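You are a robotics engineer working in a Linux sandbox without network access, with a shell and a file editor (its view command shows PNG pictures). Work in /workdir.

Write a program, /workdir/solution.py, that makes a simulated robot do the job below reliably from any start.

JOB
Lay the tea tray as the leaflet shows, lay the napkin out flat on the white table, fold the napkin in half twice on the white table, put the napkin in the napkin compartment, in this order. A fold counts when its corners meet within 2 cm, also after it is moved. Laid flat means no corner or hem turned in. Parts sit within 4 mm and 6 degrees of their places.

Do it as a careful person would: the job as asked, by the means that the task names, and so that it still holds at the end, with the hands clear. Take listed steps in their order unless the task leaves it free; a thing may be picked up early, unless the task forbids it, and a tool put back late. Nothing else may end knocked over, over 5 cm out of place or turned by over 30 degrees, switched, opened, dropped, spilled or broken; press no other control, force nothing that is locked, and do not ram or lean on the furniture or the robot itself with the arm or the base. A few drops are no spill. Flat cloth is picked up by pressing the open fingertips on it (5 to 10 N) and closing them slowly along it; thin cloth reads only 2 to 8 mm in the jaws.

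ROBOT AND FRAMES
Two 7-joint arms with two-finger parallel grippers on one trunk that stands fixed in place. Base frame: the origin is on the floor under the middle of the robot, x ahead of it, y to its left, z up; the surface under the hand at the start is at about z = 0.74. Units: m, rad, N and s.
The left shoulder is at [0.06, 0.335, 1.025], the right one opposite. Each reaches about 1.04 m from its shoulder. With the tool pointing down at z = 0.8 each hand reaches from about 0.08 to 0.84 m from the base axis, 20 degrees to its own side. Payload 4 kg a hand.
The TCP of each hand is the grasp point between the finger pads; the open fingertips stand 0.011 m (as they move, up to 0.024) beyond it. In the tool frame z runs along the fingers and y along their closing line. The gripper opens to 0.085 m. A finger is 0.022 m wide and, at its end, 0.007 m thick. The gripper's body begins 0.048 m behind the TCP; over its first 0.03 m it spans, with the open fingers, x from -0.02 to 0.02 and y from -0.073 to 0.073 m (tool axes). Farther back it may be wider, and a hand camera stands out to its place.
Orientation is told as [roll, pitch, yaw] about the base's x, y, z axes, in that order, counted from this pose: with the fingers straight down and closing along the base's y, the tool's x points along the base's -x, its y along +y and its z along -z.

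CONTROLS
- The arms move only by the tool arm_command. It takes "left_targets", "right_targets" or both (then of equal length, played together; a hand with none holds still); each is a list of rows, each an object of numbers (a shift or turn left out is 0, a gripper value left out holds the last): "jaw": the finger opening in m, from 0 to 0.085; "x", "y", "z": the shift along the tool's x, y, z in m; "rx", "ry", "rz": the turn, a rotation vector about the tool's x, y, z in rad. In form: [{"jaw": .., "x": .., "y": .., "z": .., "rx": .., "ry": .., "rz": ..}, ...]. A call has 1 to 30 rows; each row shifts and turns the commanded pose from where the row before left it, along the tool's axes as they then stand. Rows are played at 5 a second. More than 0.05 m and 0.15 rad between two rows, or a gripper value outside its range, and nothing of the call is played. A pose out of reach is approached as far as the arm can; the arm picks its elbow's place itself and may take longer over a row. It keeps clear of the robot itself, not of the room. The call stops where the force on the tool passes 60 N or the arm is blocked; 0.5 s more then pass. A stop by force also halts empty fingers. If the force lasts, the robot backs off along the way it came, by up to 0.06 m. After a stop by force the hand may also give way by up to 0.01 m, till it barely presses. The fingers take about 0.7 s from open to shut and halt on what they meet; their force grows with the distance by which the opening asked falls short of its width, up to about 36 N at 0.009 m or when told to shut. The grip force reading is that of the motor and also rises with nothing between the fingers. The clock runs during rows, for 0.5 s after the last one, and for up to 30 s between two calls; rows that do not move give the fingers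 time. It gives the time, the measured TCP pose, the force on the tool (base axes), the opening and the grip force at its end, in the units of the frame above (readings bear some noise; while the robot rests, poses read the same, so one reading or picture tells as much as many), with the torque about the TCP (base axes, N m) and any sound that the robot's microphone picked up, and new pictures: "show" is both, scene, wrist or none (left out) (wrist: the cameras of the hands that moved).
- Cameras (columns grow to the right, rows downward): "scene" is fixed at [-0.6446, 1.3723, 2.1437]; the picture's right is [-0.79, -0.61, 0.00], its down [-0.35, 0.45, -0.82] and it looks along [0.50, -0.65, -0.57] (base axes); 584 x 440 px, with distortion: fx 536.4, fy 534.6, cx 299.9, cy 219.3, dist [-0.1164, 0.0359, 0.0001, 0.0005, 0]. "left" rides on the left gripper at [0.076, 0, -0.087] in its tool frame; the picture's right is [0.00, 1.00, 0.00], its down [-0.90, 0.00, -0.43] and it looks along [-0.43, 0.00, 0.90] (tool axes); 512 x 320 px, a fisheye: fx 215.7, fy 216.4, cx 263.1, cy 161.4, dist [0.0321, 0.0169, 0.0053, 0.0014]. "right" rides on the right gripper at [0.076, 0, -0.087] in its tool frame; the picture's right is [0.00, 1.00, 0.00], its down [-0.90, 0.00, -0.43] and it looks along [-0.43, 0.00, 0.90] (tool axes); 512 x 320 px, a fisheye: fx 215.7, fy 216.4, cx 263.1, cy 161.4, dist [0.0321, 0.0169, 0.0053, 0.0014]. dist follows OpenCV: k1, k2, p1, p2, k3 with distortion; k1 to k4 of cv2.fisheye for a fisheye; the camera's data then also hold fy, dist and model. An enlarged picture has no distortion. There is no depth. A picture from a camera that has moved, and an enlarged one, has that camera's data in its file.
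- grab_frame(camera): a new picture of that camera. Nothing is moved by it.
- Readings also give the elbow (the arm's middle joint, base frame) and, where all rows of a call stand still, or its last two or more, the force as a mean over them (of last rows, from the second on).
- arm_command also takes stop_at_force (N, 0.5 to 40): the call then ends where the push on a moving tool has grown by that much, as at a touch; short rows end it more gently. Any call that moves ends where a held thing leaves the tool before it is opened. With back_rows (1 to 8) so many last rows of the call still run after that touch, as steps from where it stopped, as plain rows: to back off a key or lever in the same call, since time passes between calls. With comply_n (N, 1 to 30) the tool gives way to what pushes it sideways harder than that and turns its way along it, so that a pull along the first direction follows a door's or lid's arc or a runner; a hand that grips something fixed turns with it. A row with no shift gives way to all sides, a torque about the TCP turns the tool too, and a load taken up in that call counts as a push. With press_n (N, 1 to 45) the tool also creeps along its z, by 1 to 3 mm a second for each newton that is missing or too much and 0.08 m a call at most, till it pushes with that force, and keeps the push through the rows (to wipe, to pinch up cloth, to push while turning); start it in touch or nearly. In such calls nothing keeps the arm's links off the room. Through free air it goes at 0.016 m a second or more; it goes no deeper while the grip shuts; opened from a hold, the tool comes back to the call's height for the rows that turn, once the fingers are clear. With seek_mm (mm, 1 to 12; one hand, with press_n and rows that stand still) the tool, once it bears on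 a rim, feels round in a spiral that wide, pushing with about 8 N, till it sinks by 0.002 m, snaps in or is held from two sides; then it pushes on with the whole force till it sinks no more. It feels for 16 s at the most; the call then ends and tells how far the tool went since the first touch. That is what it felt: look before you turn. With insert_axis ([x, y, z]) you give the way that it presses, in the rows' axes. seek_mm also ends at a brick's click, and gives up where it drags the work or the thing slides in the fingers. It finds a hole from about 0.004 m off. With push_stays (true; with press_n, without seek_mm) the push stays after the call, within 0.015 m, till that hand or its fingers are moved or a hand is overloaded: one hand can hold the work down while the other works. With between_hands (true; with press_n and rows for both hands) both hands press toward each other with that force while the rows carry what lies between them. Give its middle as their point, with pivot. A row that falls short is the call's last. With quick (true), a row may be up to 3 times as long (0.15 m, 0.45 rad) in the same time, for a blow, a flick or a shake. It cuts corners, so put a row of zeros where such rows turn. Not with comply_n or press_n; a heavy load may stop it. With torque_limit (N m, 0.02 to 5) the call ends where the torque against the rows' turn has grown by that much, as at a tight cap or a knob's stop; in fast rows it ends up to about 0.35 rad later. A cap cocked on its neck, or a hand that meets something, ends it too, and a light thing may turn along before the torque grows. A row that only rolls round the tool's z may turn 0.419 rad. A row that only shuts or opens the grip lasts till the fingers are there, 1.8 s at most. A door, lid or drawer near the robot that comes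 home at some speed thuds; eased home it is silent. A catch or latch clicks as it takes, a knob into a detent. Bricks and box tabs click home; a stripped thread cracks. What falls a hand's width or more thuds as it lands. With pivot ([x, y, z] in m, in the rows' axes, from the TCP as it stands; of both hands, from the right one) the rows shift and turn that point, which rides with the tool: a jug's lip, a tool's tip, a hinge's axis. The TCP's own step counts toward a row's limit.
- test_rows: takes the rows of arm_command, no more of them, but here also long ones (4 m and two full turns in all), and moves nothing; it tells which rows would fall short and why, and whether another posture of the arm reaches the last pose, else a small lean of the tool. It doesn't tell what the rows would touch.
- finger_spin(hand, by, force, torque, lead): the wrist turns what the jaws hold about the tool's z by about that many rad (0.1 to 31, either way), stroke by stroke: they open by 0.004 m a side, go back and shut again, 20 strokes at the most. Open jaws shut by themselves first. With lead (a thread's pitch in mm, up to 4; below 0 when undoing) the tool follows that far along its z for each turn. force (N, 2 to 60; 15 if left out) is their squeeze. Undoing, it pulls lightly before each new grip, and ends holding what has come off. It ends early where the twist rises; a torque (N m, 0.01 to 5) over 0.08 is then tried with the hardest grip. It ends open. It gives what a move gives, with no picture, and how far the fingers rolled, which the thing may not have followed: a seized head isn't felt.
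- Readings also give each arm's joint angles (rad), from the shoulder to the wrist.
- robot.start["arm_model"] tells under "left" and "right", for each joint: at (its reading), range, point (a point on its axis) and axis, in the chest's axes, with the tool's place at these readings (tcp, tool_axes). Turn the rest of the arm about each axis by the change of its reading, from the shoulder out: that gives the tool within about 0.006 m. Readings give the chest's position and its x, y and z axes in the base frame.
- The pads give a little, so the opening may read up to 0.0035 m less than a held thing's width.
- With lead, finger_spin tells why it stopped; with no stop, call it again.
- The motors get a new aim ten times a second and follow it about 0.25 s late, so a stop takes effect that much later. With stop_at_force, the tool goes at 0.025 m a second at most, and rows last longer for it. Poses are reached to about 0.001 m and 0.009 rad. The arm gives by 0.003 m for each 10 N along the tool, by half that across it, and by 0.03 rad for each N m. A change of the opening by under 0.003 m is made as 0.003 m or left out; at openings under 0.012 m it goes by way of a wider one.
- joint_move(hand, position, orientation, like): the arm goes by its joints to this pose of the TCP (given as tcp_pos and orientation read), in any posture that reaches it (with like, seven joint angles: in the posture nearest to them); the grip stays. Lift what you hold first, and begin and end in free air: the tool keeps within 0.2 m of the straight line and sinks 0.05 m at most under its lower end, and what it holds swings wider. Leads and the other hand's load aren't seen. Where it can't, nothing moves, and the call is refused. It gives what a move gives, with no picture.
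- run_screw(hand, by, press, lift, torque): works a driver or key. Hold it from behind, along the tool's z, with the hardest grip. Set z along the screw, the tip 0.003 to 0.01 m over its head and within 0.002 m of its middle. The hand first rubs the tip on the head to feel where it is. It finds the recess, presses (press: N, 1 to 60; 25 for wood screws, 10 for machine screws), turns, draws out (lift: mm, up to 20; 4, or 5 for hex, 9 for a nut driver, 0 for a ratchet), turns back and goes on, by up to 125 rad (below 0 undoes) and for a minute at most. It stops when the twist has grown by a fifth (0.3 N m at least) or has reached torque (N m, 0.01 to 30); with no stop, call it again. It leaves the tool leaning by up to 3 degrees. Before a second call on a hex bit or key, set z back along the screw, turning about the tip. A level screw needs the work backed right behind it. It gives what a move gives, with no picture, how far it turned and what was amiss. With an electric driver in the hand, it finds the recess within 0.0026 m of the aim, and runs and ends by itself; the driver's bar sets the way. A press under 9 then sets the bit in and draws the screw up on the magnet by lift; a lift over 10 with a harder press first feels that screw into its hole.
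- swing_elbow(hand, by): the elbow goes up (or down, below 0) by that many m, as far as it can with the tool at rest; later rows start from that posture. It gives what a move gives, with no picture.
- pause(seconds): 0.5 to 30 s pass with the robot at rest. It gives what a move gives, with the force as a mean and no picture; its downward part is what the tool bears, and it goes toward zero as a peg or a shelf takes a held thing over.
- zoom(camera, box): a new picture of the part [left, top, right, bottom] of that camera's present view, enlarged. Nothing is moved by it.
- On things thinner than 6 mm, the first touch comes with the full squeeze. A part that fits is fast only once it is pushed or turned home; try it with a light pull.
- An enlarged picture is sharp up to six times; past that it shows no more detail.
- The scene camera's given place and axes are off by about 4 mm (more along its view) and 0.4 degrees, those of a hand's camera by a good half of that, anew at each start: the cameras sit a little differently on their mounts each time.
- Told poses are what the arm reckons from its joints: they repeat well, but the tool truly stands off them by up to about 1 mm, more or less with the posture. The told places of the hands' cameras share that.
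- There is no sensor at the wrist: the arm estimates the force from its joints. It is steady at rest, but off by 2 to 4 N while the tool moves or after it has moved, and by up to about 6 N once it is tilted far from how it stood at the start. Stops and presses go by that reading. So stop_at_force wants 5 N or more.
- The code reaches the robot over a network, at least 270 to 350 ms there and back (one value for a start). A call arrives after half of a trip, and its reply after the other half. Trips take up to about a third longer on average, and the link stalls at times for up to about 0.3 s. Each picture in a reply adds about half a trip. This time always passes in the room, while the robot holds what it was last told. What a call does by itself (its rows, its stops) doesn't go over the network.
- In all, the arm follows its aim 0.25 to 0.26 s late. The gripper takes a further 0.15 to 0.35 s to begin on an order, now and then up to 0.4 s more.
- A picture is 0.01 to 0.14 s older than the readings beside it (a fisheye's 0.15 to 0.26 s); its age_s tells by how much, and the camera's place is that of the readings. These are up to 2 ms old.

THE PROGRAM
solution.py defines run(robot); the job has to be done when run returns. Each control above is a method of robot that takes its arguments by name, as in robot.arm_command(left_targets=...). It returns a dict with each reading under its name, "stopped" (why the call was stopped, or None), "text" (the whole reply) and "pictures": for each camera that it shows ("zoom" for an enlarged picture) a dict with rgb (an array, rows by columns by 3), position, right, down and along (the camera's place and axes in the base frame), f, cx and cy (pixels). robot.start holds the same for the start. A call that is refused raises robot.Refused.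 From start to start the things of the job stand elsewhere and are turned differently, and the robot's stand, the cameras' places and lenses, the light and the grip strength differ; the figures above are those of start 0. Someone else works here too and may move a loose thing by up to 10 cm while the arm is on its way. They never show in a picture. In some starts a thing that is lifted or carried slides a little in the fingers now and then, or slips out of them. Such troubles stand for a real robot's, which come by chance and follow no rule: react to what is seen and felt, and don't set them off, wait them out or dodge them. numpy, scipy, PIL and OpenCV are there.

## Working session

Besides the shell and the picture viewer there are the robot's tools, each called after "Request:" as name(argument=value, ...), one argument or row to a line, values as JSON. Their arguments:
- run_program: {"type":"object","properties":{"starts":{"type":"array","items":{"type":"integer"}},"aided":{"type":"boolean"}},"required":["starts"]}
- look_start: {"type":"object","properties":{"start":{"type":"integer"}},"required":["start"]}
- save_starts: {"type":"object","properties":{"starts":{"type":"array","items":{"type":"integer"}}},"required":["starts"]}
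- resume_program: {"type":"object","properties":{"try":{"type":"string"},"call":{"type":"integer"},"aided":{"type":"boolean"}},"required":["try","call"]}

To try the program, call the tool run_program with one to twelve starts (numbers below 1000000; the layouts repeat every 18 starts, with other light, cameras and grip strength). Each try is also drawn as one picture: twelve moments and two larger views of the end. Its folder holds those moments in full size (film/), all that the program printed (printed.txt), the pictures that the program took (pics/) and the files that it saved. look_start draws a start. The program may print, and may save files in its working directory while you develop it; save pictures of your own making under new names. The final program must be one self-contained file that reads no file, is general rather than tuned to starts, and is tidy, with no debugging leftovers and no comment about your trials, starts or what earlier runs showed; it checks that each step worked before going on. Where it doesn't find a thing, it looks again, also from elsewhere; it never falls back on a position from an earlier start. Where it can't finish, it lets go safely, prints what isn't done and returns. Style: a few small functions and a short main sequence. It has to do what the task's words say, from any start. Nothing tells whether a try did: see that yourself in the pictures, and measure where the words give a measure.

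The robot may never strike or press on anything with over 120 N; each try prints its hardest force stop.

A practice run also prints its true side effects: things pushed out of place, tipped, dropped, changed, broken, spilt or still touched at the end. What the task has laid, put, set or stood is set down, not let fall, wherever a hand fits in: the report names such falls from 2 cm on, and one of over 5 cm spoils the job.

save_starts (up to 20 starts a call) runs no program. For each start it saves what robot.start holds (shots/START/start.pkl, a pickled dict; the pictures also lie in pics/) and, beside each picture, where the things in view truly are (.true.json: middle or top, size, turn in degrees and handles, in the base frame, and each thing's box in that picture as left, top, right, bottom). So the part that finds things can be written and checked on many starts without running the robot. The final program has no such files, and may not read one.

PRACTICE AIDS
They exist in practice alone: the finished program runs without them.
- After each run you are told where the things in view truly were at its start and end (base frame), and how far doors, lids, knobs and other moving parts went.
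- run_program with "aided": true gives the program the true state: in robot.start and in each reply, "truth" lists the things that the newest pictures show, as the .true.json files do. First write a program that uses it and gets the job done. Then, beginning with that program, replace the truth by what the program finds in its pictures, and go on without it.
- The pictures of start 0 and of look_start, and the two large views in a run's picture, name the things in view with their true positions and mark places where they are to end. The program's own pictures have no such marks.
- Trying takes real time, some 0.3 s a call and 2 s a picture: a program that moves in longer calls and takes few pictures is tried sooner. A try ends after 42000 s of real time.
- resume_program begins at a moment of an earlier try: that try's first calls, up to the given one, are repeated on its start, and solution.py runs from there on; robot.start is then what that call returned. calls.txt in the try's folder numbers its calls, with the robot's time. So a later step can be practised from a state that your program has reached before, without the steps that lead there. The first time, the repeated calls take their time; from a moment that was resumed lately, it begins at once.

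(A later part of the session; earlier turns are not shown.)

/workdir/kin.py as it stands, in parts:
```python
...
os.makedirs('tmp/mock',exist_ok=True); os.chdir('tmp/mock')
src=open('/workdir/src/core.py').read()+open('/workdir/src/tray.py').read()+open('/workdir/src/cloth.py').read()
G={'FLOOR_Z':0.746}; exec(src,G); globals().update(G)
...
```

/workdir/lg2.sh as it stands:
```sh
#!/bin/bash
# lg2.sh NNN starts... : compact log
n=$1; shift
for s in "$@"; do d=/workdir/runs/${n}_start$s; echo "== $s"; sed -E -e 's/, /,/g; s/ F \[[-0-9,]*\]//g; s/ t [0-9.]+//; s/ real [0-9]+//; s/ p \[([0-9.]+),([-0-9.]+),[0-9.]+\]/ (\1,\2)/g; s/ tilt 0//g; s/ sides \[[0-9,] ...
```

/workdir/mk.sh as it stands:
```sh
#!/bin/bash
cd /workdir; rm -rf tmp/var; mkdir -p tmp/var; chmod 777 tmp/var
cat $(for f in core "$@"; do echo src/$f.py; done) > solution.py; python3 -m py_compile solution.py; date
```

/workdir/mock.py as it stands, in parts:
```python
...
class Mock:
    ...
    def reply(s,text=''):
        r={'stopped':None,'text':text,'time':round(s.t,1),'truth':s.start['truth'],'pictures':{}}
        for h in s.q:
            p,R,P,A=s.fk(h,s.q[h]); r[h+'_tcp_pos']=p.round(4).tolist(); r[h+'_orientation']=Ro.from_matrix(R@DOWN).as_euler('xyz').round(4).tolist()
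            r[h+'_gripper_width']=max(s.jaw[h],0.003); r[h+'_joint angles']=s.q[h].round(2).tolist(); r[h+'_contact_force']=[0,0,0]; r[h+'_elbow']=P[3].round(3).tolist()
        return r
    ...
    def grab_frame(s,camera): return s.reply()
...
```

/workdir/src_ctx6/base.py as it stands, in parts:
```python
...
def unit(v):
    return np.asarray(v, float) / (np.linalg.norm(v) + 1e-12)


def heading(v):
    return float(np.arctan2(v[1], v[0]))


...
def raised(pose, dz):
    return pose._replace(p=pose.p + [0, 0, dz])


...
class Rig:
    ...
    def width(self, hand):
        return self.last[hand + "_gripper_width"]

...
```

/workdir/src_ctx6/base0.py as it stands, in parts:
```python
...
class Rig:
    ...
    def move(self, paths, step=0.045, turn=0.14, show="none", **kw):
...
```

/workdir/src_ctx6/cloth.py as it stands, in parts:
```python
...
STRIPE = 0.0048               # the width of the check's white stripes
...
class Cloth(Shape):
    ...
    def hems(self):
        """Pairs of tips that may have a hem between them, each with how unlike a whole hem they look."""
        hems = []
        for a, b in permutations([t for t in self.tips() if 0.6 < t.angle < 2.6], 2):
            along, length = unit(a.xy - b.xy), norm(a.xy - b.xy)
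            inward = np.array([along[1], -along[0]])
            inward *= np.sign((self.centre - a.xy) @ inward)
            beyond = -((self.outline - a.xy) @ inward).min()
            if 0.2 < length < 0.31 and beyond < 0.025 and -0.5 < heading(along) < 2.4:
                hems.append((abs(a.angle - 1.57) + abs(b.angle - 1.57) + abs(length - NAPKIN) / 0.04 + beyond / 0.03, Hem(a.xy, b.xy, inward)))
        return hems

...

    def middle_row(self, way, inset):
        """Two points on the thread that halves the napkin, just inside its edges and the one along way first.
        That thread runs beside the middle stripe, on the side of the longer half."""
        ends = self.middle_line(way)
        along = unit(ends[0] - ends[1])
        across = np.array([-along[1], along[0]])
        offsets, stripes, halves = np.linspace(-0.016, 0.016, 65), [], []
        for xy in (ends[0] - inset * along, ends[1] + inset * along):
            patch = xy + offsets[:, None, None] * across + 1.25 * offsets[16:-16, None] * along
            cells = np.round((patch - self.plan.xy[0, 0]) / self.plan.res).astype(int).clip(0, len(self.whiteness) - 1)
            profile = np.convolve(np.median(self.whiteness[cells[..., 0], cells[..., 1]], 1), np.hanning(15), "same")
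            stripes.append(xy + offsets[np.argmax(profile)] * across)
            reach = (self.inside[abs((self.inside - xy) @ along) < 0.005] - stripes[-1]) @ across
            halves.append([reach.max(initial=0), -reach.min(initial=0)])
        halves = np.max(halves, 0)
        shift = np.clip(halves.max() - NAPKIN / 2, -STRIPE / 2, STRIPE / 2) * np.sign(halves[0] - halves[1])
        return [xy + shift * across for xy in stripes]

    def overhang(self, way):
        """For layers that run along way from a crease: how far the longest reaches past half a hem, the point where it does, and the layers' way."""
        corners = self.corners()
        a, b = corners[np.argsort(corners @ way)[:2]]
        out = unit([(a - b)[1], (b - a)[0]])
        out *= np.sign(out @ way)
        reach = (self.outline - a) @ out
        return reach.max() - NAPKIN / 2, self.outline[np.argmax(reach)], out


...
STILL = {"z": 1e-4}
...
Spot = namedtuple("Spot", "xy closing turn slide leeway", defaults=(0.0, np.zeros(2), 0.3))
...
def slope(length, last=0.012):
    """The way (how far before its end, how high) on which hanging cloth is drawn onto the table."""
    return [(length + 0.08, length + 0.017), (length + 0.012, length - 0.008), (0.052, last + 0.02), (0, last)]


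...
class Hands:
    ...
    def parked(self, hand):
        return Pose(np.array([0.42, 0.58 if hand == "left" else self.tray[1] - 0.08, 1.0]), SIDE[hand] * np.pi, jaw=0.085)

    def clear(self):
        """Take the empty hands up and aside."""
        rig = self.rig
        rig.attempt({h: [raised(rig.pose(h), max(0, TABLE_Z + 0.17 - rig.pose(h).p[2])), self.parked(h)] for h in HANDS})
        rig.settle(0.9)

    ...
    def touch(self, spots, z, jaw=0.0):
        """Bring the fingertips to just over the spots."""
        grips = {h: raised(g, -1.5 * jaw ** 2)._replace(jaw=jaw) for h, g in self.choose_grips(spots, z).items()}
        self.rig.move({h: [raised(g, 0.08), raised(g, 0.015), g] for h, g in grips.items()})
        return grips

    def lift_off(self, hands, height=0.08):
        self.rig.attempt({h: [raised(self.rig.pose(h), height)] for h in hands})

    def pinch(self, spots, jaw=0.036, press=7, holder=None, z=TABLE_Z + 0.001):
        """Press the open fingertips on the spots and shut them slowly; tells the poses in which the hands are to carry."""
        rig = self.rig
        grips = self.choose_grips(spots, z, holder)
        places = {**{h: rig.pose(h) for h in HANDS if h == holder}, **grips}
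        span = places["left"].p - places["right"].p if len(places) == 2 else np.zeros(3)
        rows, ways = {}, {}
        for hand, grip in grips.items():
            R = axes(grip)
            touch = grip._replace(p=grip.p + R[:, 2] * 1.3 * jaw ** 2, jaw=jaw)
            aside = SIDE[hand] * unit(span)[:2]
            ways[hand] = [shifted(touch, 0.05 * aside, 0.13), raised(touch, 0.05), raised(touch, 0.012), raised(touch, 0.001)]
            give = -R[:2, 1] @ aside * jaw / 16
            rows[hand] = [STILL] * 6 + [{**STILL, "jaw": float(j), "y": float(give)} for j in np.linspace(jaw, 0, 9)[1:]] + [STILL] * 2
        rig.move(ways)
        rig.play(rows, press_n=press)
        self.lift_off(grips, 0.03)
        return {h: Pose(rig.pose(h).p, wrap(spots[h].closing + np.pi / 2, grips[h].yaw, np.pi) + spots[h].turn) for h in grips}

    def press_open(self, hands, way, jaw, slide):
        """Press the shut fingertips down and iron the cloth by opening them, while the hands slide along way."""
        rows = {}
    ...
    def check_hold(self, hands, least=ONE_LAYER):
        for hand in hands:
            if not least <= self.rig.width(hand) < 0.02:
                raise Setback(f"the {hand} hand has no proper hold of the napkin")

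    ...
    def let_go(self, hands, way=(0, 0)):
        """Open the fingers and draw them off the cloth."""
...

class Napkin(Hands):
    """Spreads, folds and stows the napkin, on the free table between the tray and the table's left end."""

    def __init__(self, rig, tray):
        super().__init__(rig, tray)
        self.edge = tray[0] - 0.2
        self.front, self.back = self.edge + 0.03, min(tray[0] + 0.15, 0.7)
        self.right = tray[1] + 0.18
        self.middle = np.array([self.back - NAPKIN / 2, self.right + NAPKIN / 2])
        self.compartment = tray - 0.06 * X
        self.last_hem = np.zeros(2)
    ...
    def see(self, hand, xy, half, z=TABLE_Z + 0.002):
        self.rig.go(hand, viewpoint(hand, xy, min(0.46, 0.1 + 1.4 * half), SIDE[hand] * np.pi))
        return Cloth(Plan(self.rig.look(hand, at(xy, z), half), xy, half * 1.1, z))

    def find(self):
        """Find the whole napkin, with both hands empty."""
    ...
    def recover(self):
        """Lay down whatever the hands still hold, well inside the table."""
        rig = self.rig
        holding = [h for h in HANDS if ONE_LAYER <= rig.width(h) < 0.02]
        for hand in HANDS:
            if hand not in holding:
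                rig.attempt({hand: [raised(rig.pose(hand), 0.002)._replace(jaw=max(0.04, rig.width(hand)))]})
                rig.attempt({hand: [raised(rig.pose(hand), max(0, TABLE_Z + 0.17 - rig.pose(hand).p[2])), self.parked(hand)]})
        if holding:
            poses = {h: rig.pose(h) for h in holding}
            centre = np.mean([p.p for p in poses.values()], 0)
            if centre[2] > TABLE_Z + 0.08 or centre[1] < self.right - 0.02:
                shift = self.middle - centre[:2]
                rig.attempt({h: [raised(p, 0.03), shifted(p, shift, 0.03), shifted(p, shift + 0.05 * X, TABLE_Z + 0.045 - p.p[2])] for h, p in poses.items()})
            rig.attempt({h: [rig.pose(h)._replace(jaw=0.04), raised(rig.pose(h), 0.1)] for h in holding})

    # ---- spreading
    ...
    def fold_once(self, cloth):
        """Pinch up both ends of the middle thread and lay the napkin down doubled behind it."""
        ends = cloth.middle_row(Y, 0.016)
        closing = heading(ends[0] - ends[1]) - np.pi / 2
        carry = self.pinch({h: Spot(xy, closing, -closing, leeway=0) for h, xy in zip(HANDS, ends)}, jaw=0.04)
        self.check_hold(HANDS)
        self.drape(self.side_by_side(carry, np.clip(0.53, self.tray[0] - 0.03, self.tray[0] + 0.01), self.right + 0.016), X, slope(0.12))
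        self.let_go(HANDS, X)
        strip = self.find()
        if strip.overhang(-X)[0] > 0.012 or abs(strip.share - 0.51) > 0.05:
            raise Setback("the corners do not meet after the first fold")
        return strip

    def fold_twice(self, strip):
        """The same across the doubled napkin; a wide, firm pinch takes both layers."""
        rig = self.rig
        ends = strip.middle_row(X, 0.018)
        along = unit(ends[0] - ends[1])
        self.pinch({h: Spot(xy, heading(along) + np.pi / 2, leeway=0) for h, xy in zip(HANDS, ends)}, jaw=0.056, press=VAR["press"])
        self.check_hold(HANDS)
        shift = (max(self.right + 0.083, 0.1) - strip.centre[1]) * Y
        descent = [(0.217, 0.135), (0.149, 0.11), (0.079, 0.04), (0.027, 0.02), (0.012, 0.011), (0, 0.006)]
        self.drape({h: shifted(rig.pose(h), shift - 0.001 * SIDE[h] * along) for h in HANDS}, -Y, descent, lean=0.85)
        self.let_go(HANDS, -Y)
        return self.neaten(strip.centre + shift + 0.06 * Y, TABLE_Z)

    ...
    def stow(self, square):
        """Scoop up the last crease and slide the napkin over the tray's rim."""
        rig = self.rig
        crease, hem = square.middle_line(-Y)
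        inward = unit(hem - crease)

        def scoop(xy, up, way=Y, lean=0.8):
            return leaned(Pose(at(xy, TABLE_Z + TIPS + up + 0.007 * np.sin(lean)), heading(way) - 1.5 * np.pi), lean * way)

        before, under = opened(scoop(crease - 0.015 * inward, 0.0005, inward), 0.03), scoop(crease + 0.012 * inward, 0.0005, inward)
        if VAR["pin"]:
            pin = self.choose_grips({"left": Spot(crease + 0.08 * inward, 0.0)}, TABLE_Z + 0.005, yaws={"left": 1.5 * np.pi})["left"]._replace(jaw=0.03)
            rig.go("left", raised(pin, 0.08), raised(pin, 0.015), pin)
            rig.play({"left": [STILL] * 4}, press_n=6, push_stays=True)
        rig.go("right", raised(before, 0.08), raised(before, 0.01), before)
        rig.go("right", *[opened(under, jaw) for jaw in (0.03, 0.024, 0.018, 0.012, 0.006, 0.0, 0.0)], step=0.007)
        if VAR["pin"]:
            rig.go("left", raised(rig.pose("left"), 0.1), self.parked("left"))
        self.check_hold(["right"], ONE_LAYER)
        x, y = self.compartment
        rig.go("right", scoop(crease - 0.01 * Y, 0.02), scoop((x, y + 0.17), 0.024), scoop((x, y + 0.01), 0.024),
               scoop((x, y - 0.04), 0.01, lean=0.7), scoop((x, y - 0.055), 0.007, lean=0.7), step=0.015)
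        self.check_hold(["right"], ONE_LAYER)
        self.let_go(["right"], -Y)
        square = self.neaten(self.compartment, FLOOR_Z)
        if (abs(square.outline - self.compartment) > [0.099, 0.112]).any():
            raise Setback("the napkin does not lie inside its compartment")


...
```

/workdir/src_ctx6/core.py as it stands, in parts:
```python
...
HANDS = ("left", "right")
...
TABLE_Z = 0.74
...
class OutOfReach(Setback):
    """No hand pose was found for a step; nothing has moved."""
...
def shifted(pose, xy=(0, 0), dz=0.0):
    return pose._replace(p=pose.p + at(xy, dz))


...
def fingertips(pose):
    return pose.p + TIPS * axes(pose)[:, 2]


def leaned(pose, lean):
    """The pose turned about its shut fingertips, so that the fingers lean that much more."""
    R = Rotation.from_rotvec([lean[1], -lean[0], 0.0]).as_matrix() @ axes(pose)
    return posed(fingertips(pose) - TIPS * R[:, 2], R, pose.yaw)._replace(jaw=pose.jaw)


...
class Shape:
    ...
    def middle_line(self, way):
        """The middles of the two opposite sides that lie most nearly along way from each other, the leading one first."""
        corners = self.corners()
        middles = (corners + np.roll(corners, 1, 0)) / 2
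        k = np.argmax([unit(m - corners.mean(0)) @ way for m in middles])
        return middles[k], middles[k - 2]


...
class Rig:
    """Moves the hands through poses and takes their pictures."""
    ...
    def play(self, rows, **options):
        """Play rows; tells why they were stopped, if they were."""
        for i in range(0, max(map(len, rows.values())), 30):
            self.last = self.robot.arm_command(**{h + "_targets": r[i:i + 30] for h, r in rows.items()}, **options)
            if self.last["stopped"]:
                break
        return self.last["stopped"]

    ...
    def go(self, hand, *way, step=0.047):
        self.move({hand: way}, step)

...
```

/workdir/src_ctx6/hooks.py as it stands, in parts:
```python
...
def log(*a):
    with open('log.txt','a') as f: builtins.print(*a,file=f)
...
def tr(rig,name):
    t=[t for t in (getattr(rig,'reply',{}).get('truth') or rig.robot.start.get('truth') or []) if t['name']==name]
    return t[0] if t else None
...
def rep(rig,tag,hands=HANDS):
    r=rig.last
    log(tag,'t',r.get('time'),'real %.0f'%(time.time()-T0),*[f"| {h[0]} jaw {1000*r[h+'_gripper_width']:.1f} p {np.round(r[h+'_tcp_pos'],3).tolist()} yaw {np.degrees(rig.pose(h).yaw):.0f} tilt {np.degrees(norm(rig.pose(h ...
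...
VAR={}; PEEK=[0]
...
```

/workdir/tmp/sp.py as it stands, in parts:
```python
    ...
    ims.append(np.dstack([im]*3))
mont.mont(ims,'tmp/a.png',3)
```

```bash
cd /workdir && python3 - <<'E'
s=open('src/cloth.py').read()
a=s.index('    def middle_row'); b=s.index('    def overhang')
s=s[:a]+'''    def whiteness_at(self, points):
        cells = np.round((points - self.plan.xy[0, 0]) / self.plan.res).astype(int).clip(0, len(self.whiteness) - 1)
        return self.whiteness[cells[..., 0], cells[..., 1]]

    def middle_row(self, way, insets):
        """Two points on the thread that halves the napkin, just inside its edges and the one along way first.
        That thread runs beside the middle stripe, on the side of the hem that has a stripe of its own."""
        ends = self.middle_line(way)
        along = unit(ends[0] - ends[1])
        across = np.array([-along[1], along[0]])
        rim = self.outline[abs((self.outline - self.centre) @ along) < 0.05]
        side = max((1, -1), key=lambda s: np.median(self.whiteness_at(rim[s * (rim - self.centre) @ across > 0] - 0.003 * s * across)))
        offsets, points = np.linspace(-0.016, 0.016, 65), []
        for xy in (ends[0] - insets[0] * along, ends[1] + insets[1] * along):
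            patch = xy + offsets[:, None, None] * across + 1.25 * offsets[16:-16, None] * along
            profile = np.convolve(np.median(self.whiteness_at(patch), 1), np.hanning(15), "same")
            points.append(xy + (offsets[np.argmax(profile)] + side * STRIPE / 2) * across)
        return points

'''+s[b:]
s=s.replace('''        rig.move(ways)
        rig.play(rows, press_n=press)
        self.lift_off(grips, 0.03)''','''        try:
            rig.move(ways)
        except Setback as setback:
            raise OutOfReach(setback) from None
        if rig.play(rows, press_n=press):
            rig.play({h: [{**STILL, "jaw": float(j)} for j in np.linspace(rig.width(h), 0, 5)[1:]] + [STILL] * 2 for h in grips}, press_n=6)
        self.lift_off(grips, 0.03)''')
s=s.replace("ends = cloth.middle_row(Y, 0.016)","ends = cloth.middle_row(Y, (0.016, 0.016))").replace("jaw=0.04)\n        self.check_hold(HANDS)","jaw=0.042)\n        self.check_hold(HANDS)")
s=s.replace('''X, slope(0.12))
        self.let_go(HANDS, X)
''','''X, slope(0.12))
        self.topple(X)
''')
s=s.replace('''

class Napkin(Hands):''','''
    def topple(self, way):
        """Let go of an upright crease and tip it forward with the rear fingers, so that the top layer follows it."""
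        ways = {}
        for hand in HANDS:
            pose = self.rig.pose(hand)
            low = shifted(pose, 0.008 * way, TABLE_Z + 0.005 - fingertips(pose)[2])
            ways[hand] = [low] + [shifted(low, 0.005 * k * way)._replace(jaw=min(0.01 * k, 0.04)) for k in range(1, 10)]
        self.rig.move(ways, step=0.006)
        self.lift_off(HANDS)


class Napkin(Hands):''')
s=s.replace("ends = strip.middle_row(X, 0.018)","ends = strip.middle_row(X, (0.016, 0.023))").replace('jaw=0.056, press=VAR["press"]','jaw=VAR["jaw"], press=VAR["press"]')
a=s.index('        if VAR["pin"]:\n            pin'); b=s.index('        rig.go("right", raised(before, 0.08)')
s=s[:a]+s[b:]
s=s.replace('''        if VAR["pin"]:
            rig.go("left", raised(rig.pose("left"), 0.1), self.parked("left"))
''','')
s=s.replace("and -0.5 < heading(along) < 2.4:","and -0.5 < heading(along) < 2.4 and b.xy[1] < max(0.3, a.xy[1] - 0.1):")
open('src/cloth.py','w').write(s)
E
cat > src/g3.py <<'E'
def run(robot):
    rig=Rig(robot); rig.mount['left']=np.array([0.3,0.6,-1.9,-2.1,0.2,0])*1e-3
    nap=Napkin(rig,np.array([0.605,-0.13]))
    VAR.update(jaw=0.069,press=13)
    Napkin.neaten=lambda s,xy,z:(s.clear(),s.see('right',xy,0.13,z+0.005))[1]
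    try:
        strip=nap.fold_once(nap.find())
        nap.fold_twice(strip)
        log('DONE')
    except Setback as e:
        log('SETBACK',e)
E
./mk.sh tray cloth hooks g3
```

```text
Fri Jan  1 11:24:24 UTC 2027
```

Request:
resume_program(
  try="039_start3",
  call=74,
  aided=true,
)

```text
start 3: the program ran to its end; ended at 309 s after 27 calls; force stops 0; side effects: none; picture: runs/053_start3/film.png
truly, at the start (base frame, m): coaster middle [0.467, -0.528, 0.748], turned -74.0 degrees; teacup middle [0.689, -0.342, 0.773], turned -92.0 degrees; teacup cover middle [0.527, -0.423, 0.753], turned 123.0 degrees; sugar pot middle [0.817, -0.382, 0.761], turned -69.0 degrees; sugar pot lid middle [0.581, -0.314, 0.753], turned 122.0 degrees; creamer middle [0.686, -0.474, 0.766], turned -137.0 degrees; napkin middle [0.533, 0.193, 0.757], its own corners [[0.596, 0.203, 0.741], [0.561, 0.266, 0.755], [0.448, 0.284, 0.744], [0.58, 0.165, 0.741]], 22% lying open; white table top [0.745, 0.07, 0.74], turned 90.0 degrees; napkin compartment top [0.545, -0.13, 0.746], turned -90.0 degrees; tea tray middle [0.605, -0.13, 0.749], turned -90.0 degrees
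truly, at the end (base frame, m): coaster middle [0.467, -0.528, 0.748], turned -74.0 degrees; teacup middle [0.689, -0.342, 0.773], turned -92.0 degrees; teacup cover middle [0.527, -0.423, 0.753], turned 123.0 degrees; sugar pot middle [0.817, -0.382, 0.761], turned -69.0 degrees; sugar pot lid middle [0.581, -0.314, 0.753], turned 122.0 degrees; creamer middle [0.686, -0.474, 0.766], turned -137.0 degrees; napkin middle [0.54, 0.182, 0.747], its own corners [[0.503, 0.268, 0.742], [0.493, 0.242, 0.741], [0.479, 0.255, 0.749], [0.489, 0.247, 0.741]], 26% lying open; white table top [0.745, 0.07, 0.74], turned 90.0 degrees; napkin compartment top [0.545, -0.13, 0.746], turned -90.0 degrees; tea tray middle [0.605, -0.13, 0.749], turned -90.0 degrees
```

```bash
cd /workdir; W=200 ./lg2.sh 053 3; cat > jaw.py <<'E'
import cv2,glob,numpy as np,sys
# jaw.py run start... : in-jaw pictures
rows=[]
for s in sys.argv[2:]:
    r=[]
    for tag in ('pinched','hung','laid'):
        f=sorted(glob.glob(f'runs/{sys.argv[1]}_start{s}/p*_{tag}.png'))[0]
        im=cv2.imread(f)[60:260,110:410]; im=cv2.resize(im,None,fx=1.3,fy=1.3); cv2.putText(im,f'{s} {tag}',(5,15),0,.5,(0,0,255)); r.append(im)
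    n=int(f.split('/p')[-1][:2])
    for k in (n-1,n):
        im=cv2.imread(f'runs/{sys.argv[1]}_start{s}/v{k:02d}.png'); im=cv2.resize(im,(int(im.shape[1]*260/im.shape[0]),260)); t=np.zeros((260,440 if k<n else 290,3),np.uint8); w=min(t.shape[1],im.shape[1]); t[:,:w]=im[:,:w]; r.append(t)
    rows.append(np.hstack(r))
cv2.imwrite('tmp/a.png',np.vstack(rows))
E
python3 jaw.py 053 3
```

```text
== 3
V0 area 0.98 misfit [5,4] hems [275,268,263,274] z [4,10,1,1] top 11
DO fold_once
  pinched | l jaw 2.0 (0.577,0.304) yaw 90 | r jaw 2.0 (0.576,0.063) yaw -90
V1 area 0.51 misfit [9,6] over 3 143 PAIRS [[22,-19,0],[4,-6,0]] top 12
DO fold_twice
  pinched | l jaw 2.3 (0.591,0.183) yaw 176 tilt 16 | r jaw 6.2 (0.486,0.189) yaw -4 tilt 16
   pinched ABCD [2,1,0,3] x [-17,-1,-27,-28] y [107,91,-115,-107] z [-23,-24,-21,-20] spread 222
   hung ABCD [2,1,0,3] x [-16,-3,-7,-14] y [27,23,-8,-3] z [-106,-95,-130,-113] spread 47
   laid ABCD [2,1,0,3] x [-16,-2,8,-6] y [109,100,125,105] z [0,-7,-6,-7] spread 29
   free ABCD [2,1,0,3] x [-6,8,18,4] y [140,127,153,132] z [-81,-89,-88,-89] spread 28
V2 area 0.26 misfit [13,9] over 11 11 SPREAD 28 x [-12,12,2,-2] y [2,15,-11,-6] z [9,2,1,1] top 29
DONE
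```

View /workdir/tmp/a.png

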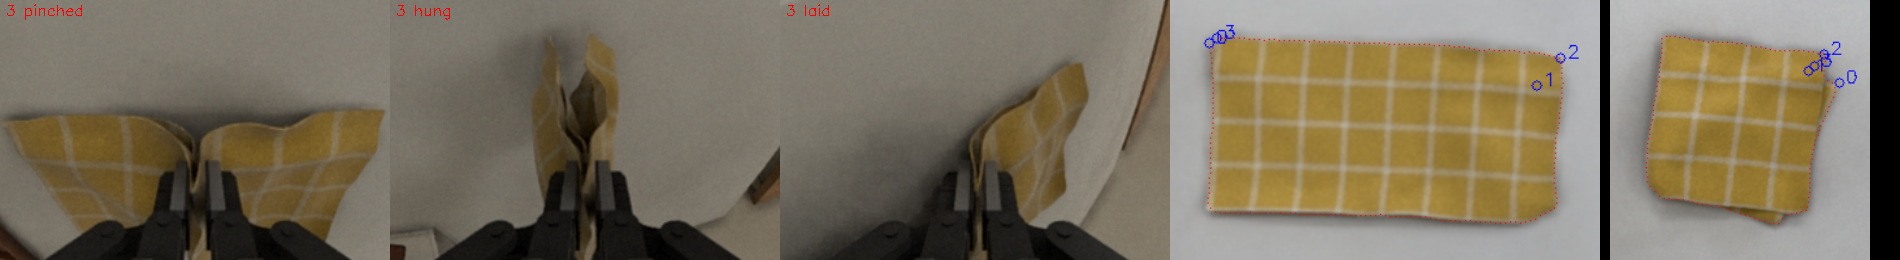

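```bash
cd /workdir
cat > src/g4.py <<'E'
def nap_truth(rig,cam='left'):
    rig.reply=rig.robot.grab_frame(camera=cam); return np.array(tr(rig,'napkin')['own_corners'])
def unbend(nap,hand,hinge,inward,lean):
    rig=nap.rig
    g=nap.touch({hand:Spot(hinge,heading(inward),slide=0.08*inward,leeway=0)},TABLE_Z+0.003,0.03)[hand]
    g=raised(g,1.5*0.03**2)
    rig.go(hand,*[g._replace(jaw=j) for j in (0.022,0.014,0.006,0,0,0)])
    rep(rig,'  gripped',[hand])
    g=g._replace(jaw=None)
    way=[leaned(shifted(g,u*inward,up),l*inward) for u,up,l in ((0.008,0.018,0),(0.03,0.03,0.3*lean),(0.06,0.022,0.7*lean),(0.08,0.003,lean))]
    rig.go(hand,*way,way[-1],step=0.015)
    rig.reply=rig.robot.grab_frame(camera=hand); cv2.imwrite(f'u{N[0]:02d}.png',rig.reply['pictures'][hand]['rgb'][...,::-1]); rep(rig,'  bent',[hand])
    rig.go(hand,*way[2::-1],leaned(shifted(g,-0.008*inward,0.004),0.4*inward),step=0.015)
    nap.let_go([hand],-inward)
def run(robot):
    rig=Rig(robot); rig.mount['left']=np.array([0.3,0.6,-1.9,-2.1,0.2,0])*1e-3
    nap=Napkin(rig,np.array([0.605,-0.13]))
    nap.find()
    for lean in (0.0,0.35):
        c=np.array(tr(rig,'napkin')['own_corners']); log(c.tolist())
        if c[1,2]<0.7435: break
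        inward=unit(c.mean(0)[:2]-c[1,:2]); z=c[1,2]-0.741
        nap.see('left',c[1,:2]+0.02*inward,0.07)
        unbend(nap,'left',c[1,:2]+inward*np.sqrt(max(0,0.0097**2-z**2)),inward,lean)
        nap.find()
    c=np.array(tr(rig,'napkin')['own_corners']); log(c.tolist())
    nap.see('left',c[1,:2]+0.02*inward,0.07)
E
./mk.sh tray cloth hooks g4
```

```text
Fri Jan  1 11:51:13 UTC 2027
```

Request:
resume_program(
  try="039_start3",
  call=74,
  aided=true,
)

```text
start 3: the program ran to its end; ended at 278 s after 27 calls; force stops 0; side effects: none; picture: runs/054_start3/film.png
truly, at the start (base frame, m): coaster middle [0.467, -0.528, 0.748], turned -74.0 degrees; teacup middle [0.689, -0.342, 0.773], turned -92.0 degrees; teacup cover middle [0.527, -0.423, 0.753], turned 123.0 degrees; sugar pot middle [0.817, -0.382, 0.761], turned -69.0 degrees; sugar pot lid middle [0.581, -0.314, 0.753], turned 122.0 degrees; creamer middle [0.686, -0.474, 0.766], turned -137.0 degrees; napkin middle [0.533, 0.193, 0.757], its own corners [[0.596, 0.203, 0.741], [0.561, 0.266, 0.755], [0.448, 0.284, 0.744], [0.58, 0.165, 0.741]], 22% lying open; white table top [0.745, 0.07, 0.74], turned 90.0 degrees; napkin compartment top [0.545, -0.13, 0.746], turned -90.0 degrees; tea tray middle [0.605, -0.13, 0.749], turned -90.0 degrees
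truly, at the end (base frame, m): coaster middle [0.467, -0.528, 0.748], turned -74.0 degrees; teacup middle [0.689, -0.342, 0.773], turned -92.0 degrees; teacup cover middle [0.527, -0.423, 0.753], turned 123.0 degrees; sugar pot middle [0.817, -0.382, 0.761], turned -69.0 degrees; sugar pot lid middle [0.581, -0.314, 0.753], turned 122.0 degrees; creamer middle [0.686, -0.474, 0.766], turned -137.0 degrees; napkin middle [0.598, 0.2, 0.741], its own corners [[0.737, 0.063, 0.744], [0.731, 0.333, 0.748], [0.464, 0.337, 0.741], [0.462, 0.063, 0.741]], 99% lying open; white table top [0.745, 0.07, 0.74], turned 90.0 degrees; napkin compartment top [0.545, -0.13, 0.746], turned -90.0 degrees; tea tray middle [0.605, -0.13, 0.749], turned -90.0 degrees
```

```bash
cd /workdir && ls && wc -l src/*
```

```text
__pycache__
jaw.py
kin.py
lg.sh
lg2.sh
lib.py
meas.py
mk.sh
mock.py
mont.py
pics
runs
shots
show.sh
solution.py
src
src_ctx4
src_ctx5
src_ctx6
start0
tmp
tools_mont.py
   178 src/base.py
    76 src/base0.py
   510 src/cloth.py
   343 src/core.py
   131 src/dev.py
    29 src/e1.py
    18 src/e10.py
    17 src/e11.py
    17 src/e12.py
    13 src/e13.py
     9 src/e14.py
    20 src/e15.py
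    13 src/e16.py
    20 src/e17.py
    29 src/e2.py
    24 src/e3.py
    28 src/e4.py
    38 src/e5.py
    27 src/e6.py
    18 src/e7.py
    19 src/e8.py
    13 src/e9.py
    12 src/f1.py
    26 src/f2.py
    30 src/f3.py
    22 src/f4.py
    28 src/f5.py
    16 src/f6.py
    38 src/g1.py
    14 src/g2.py
    11 src/g3.py
    27 src/g4.py
    97 src/hooks.py
    17 src/m1.py
    40 src/m2.py
    25 src/m3.py
    17 src/m4.py
    23 src/s1.py
    24 src/t1.py
   291 src/tray.py
     7 src/ys.py
  2355 total
```

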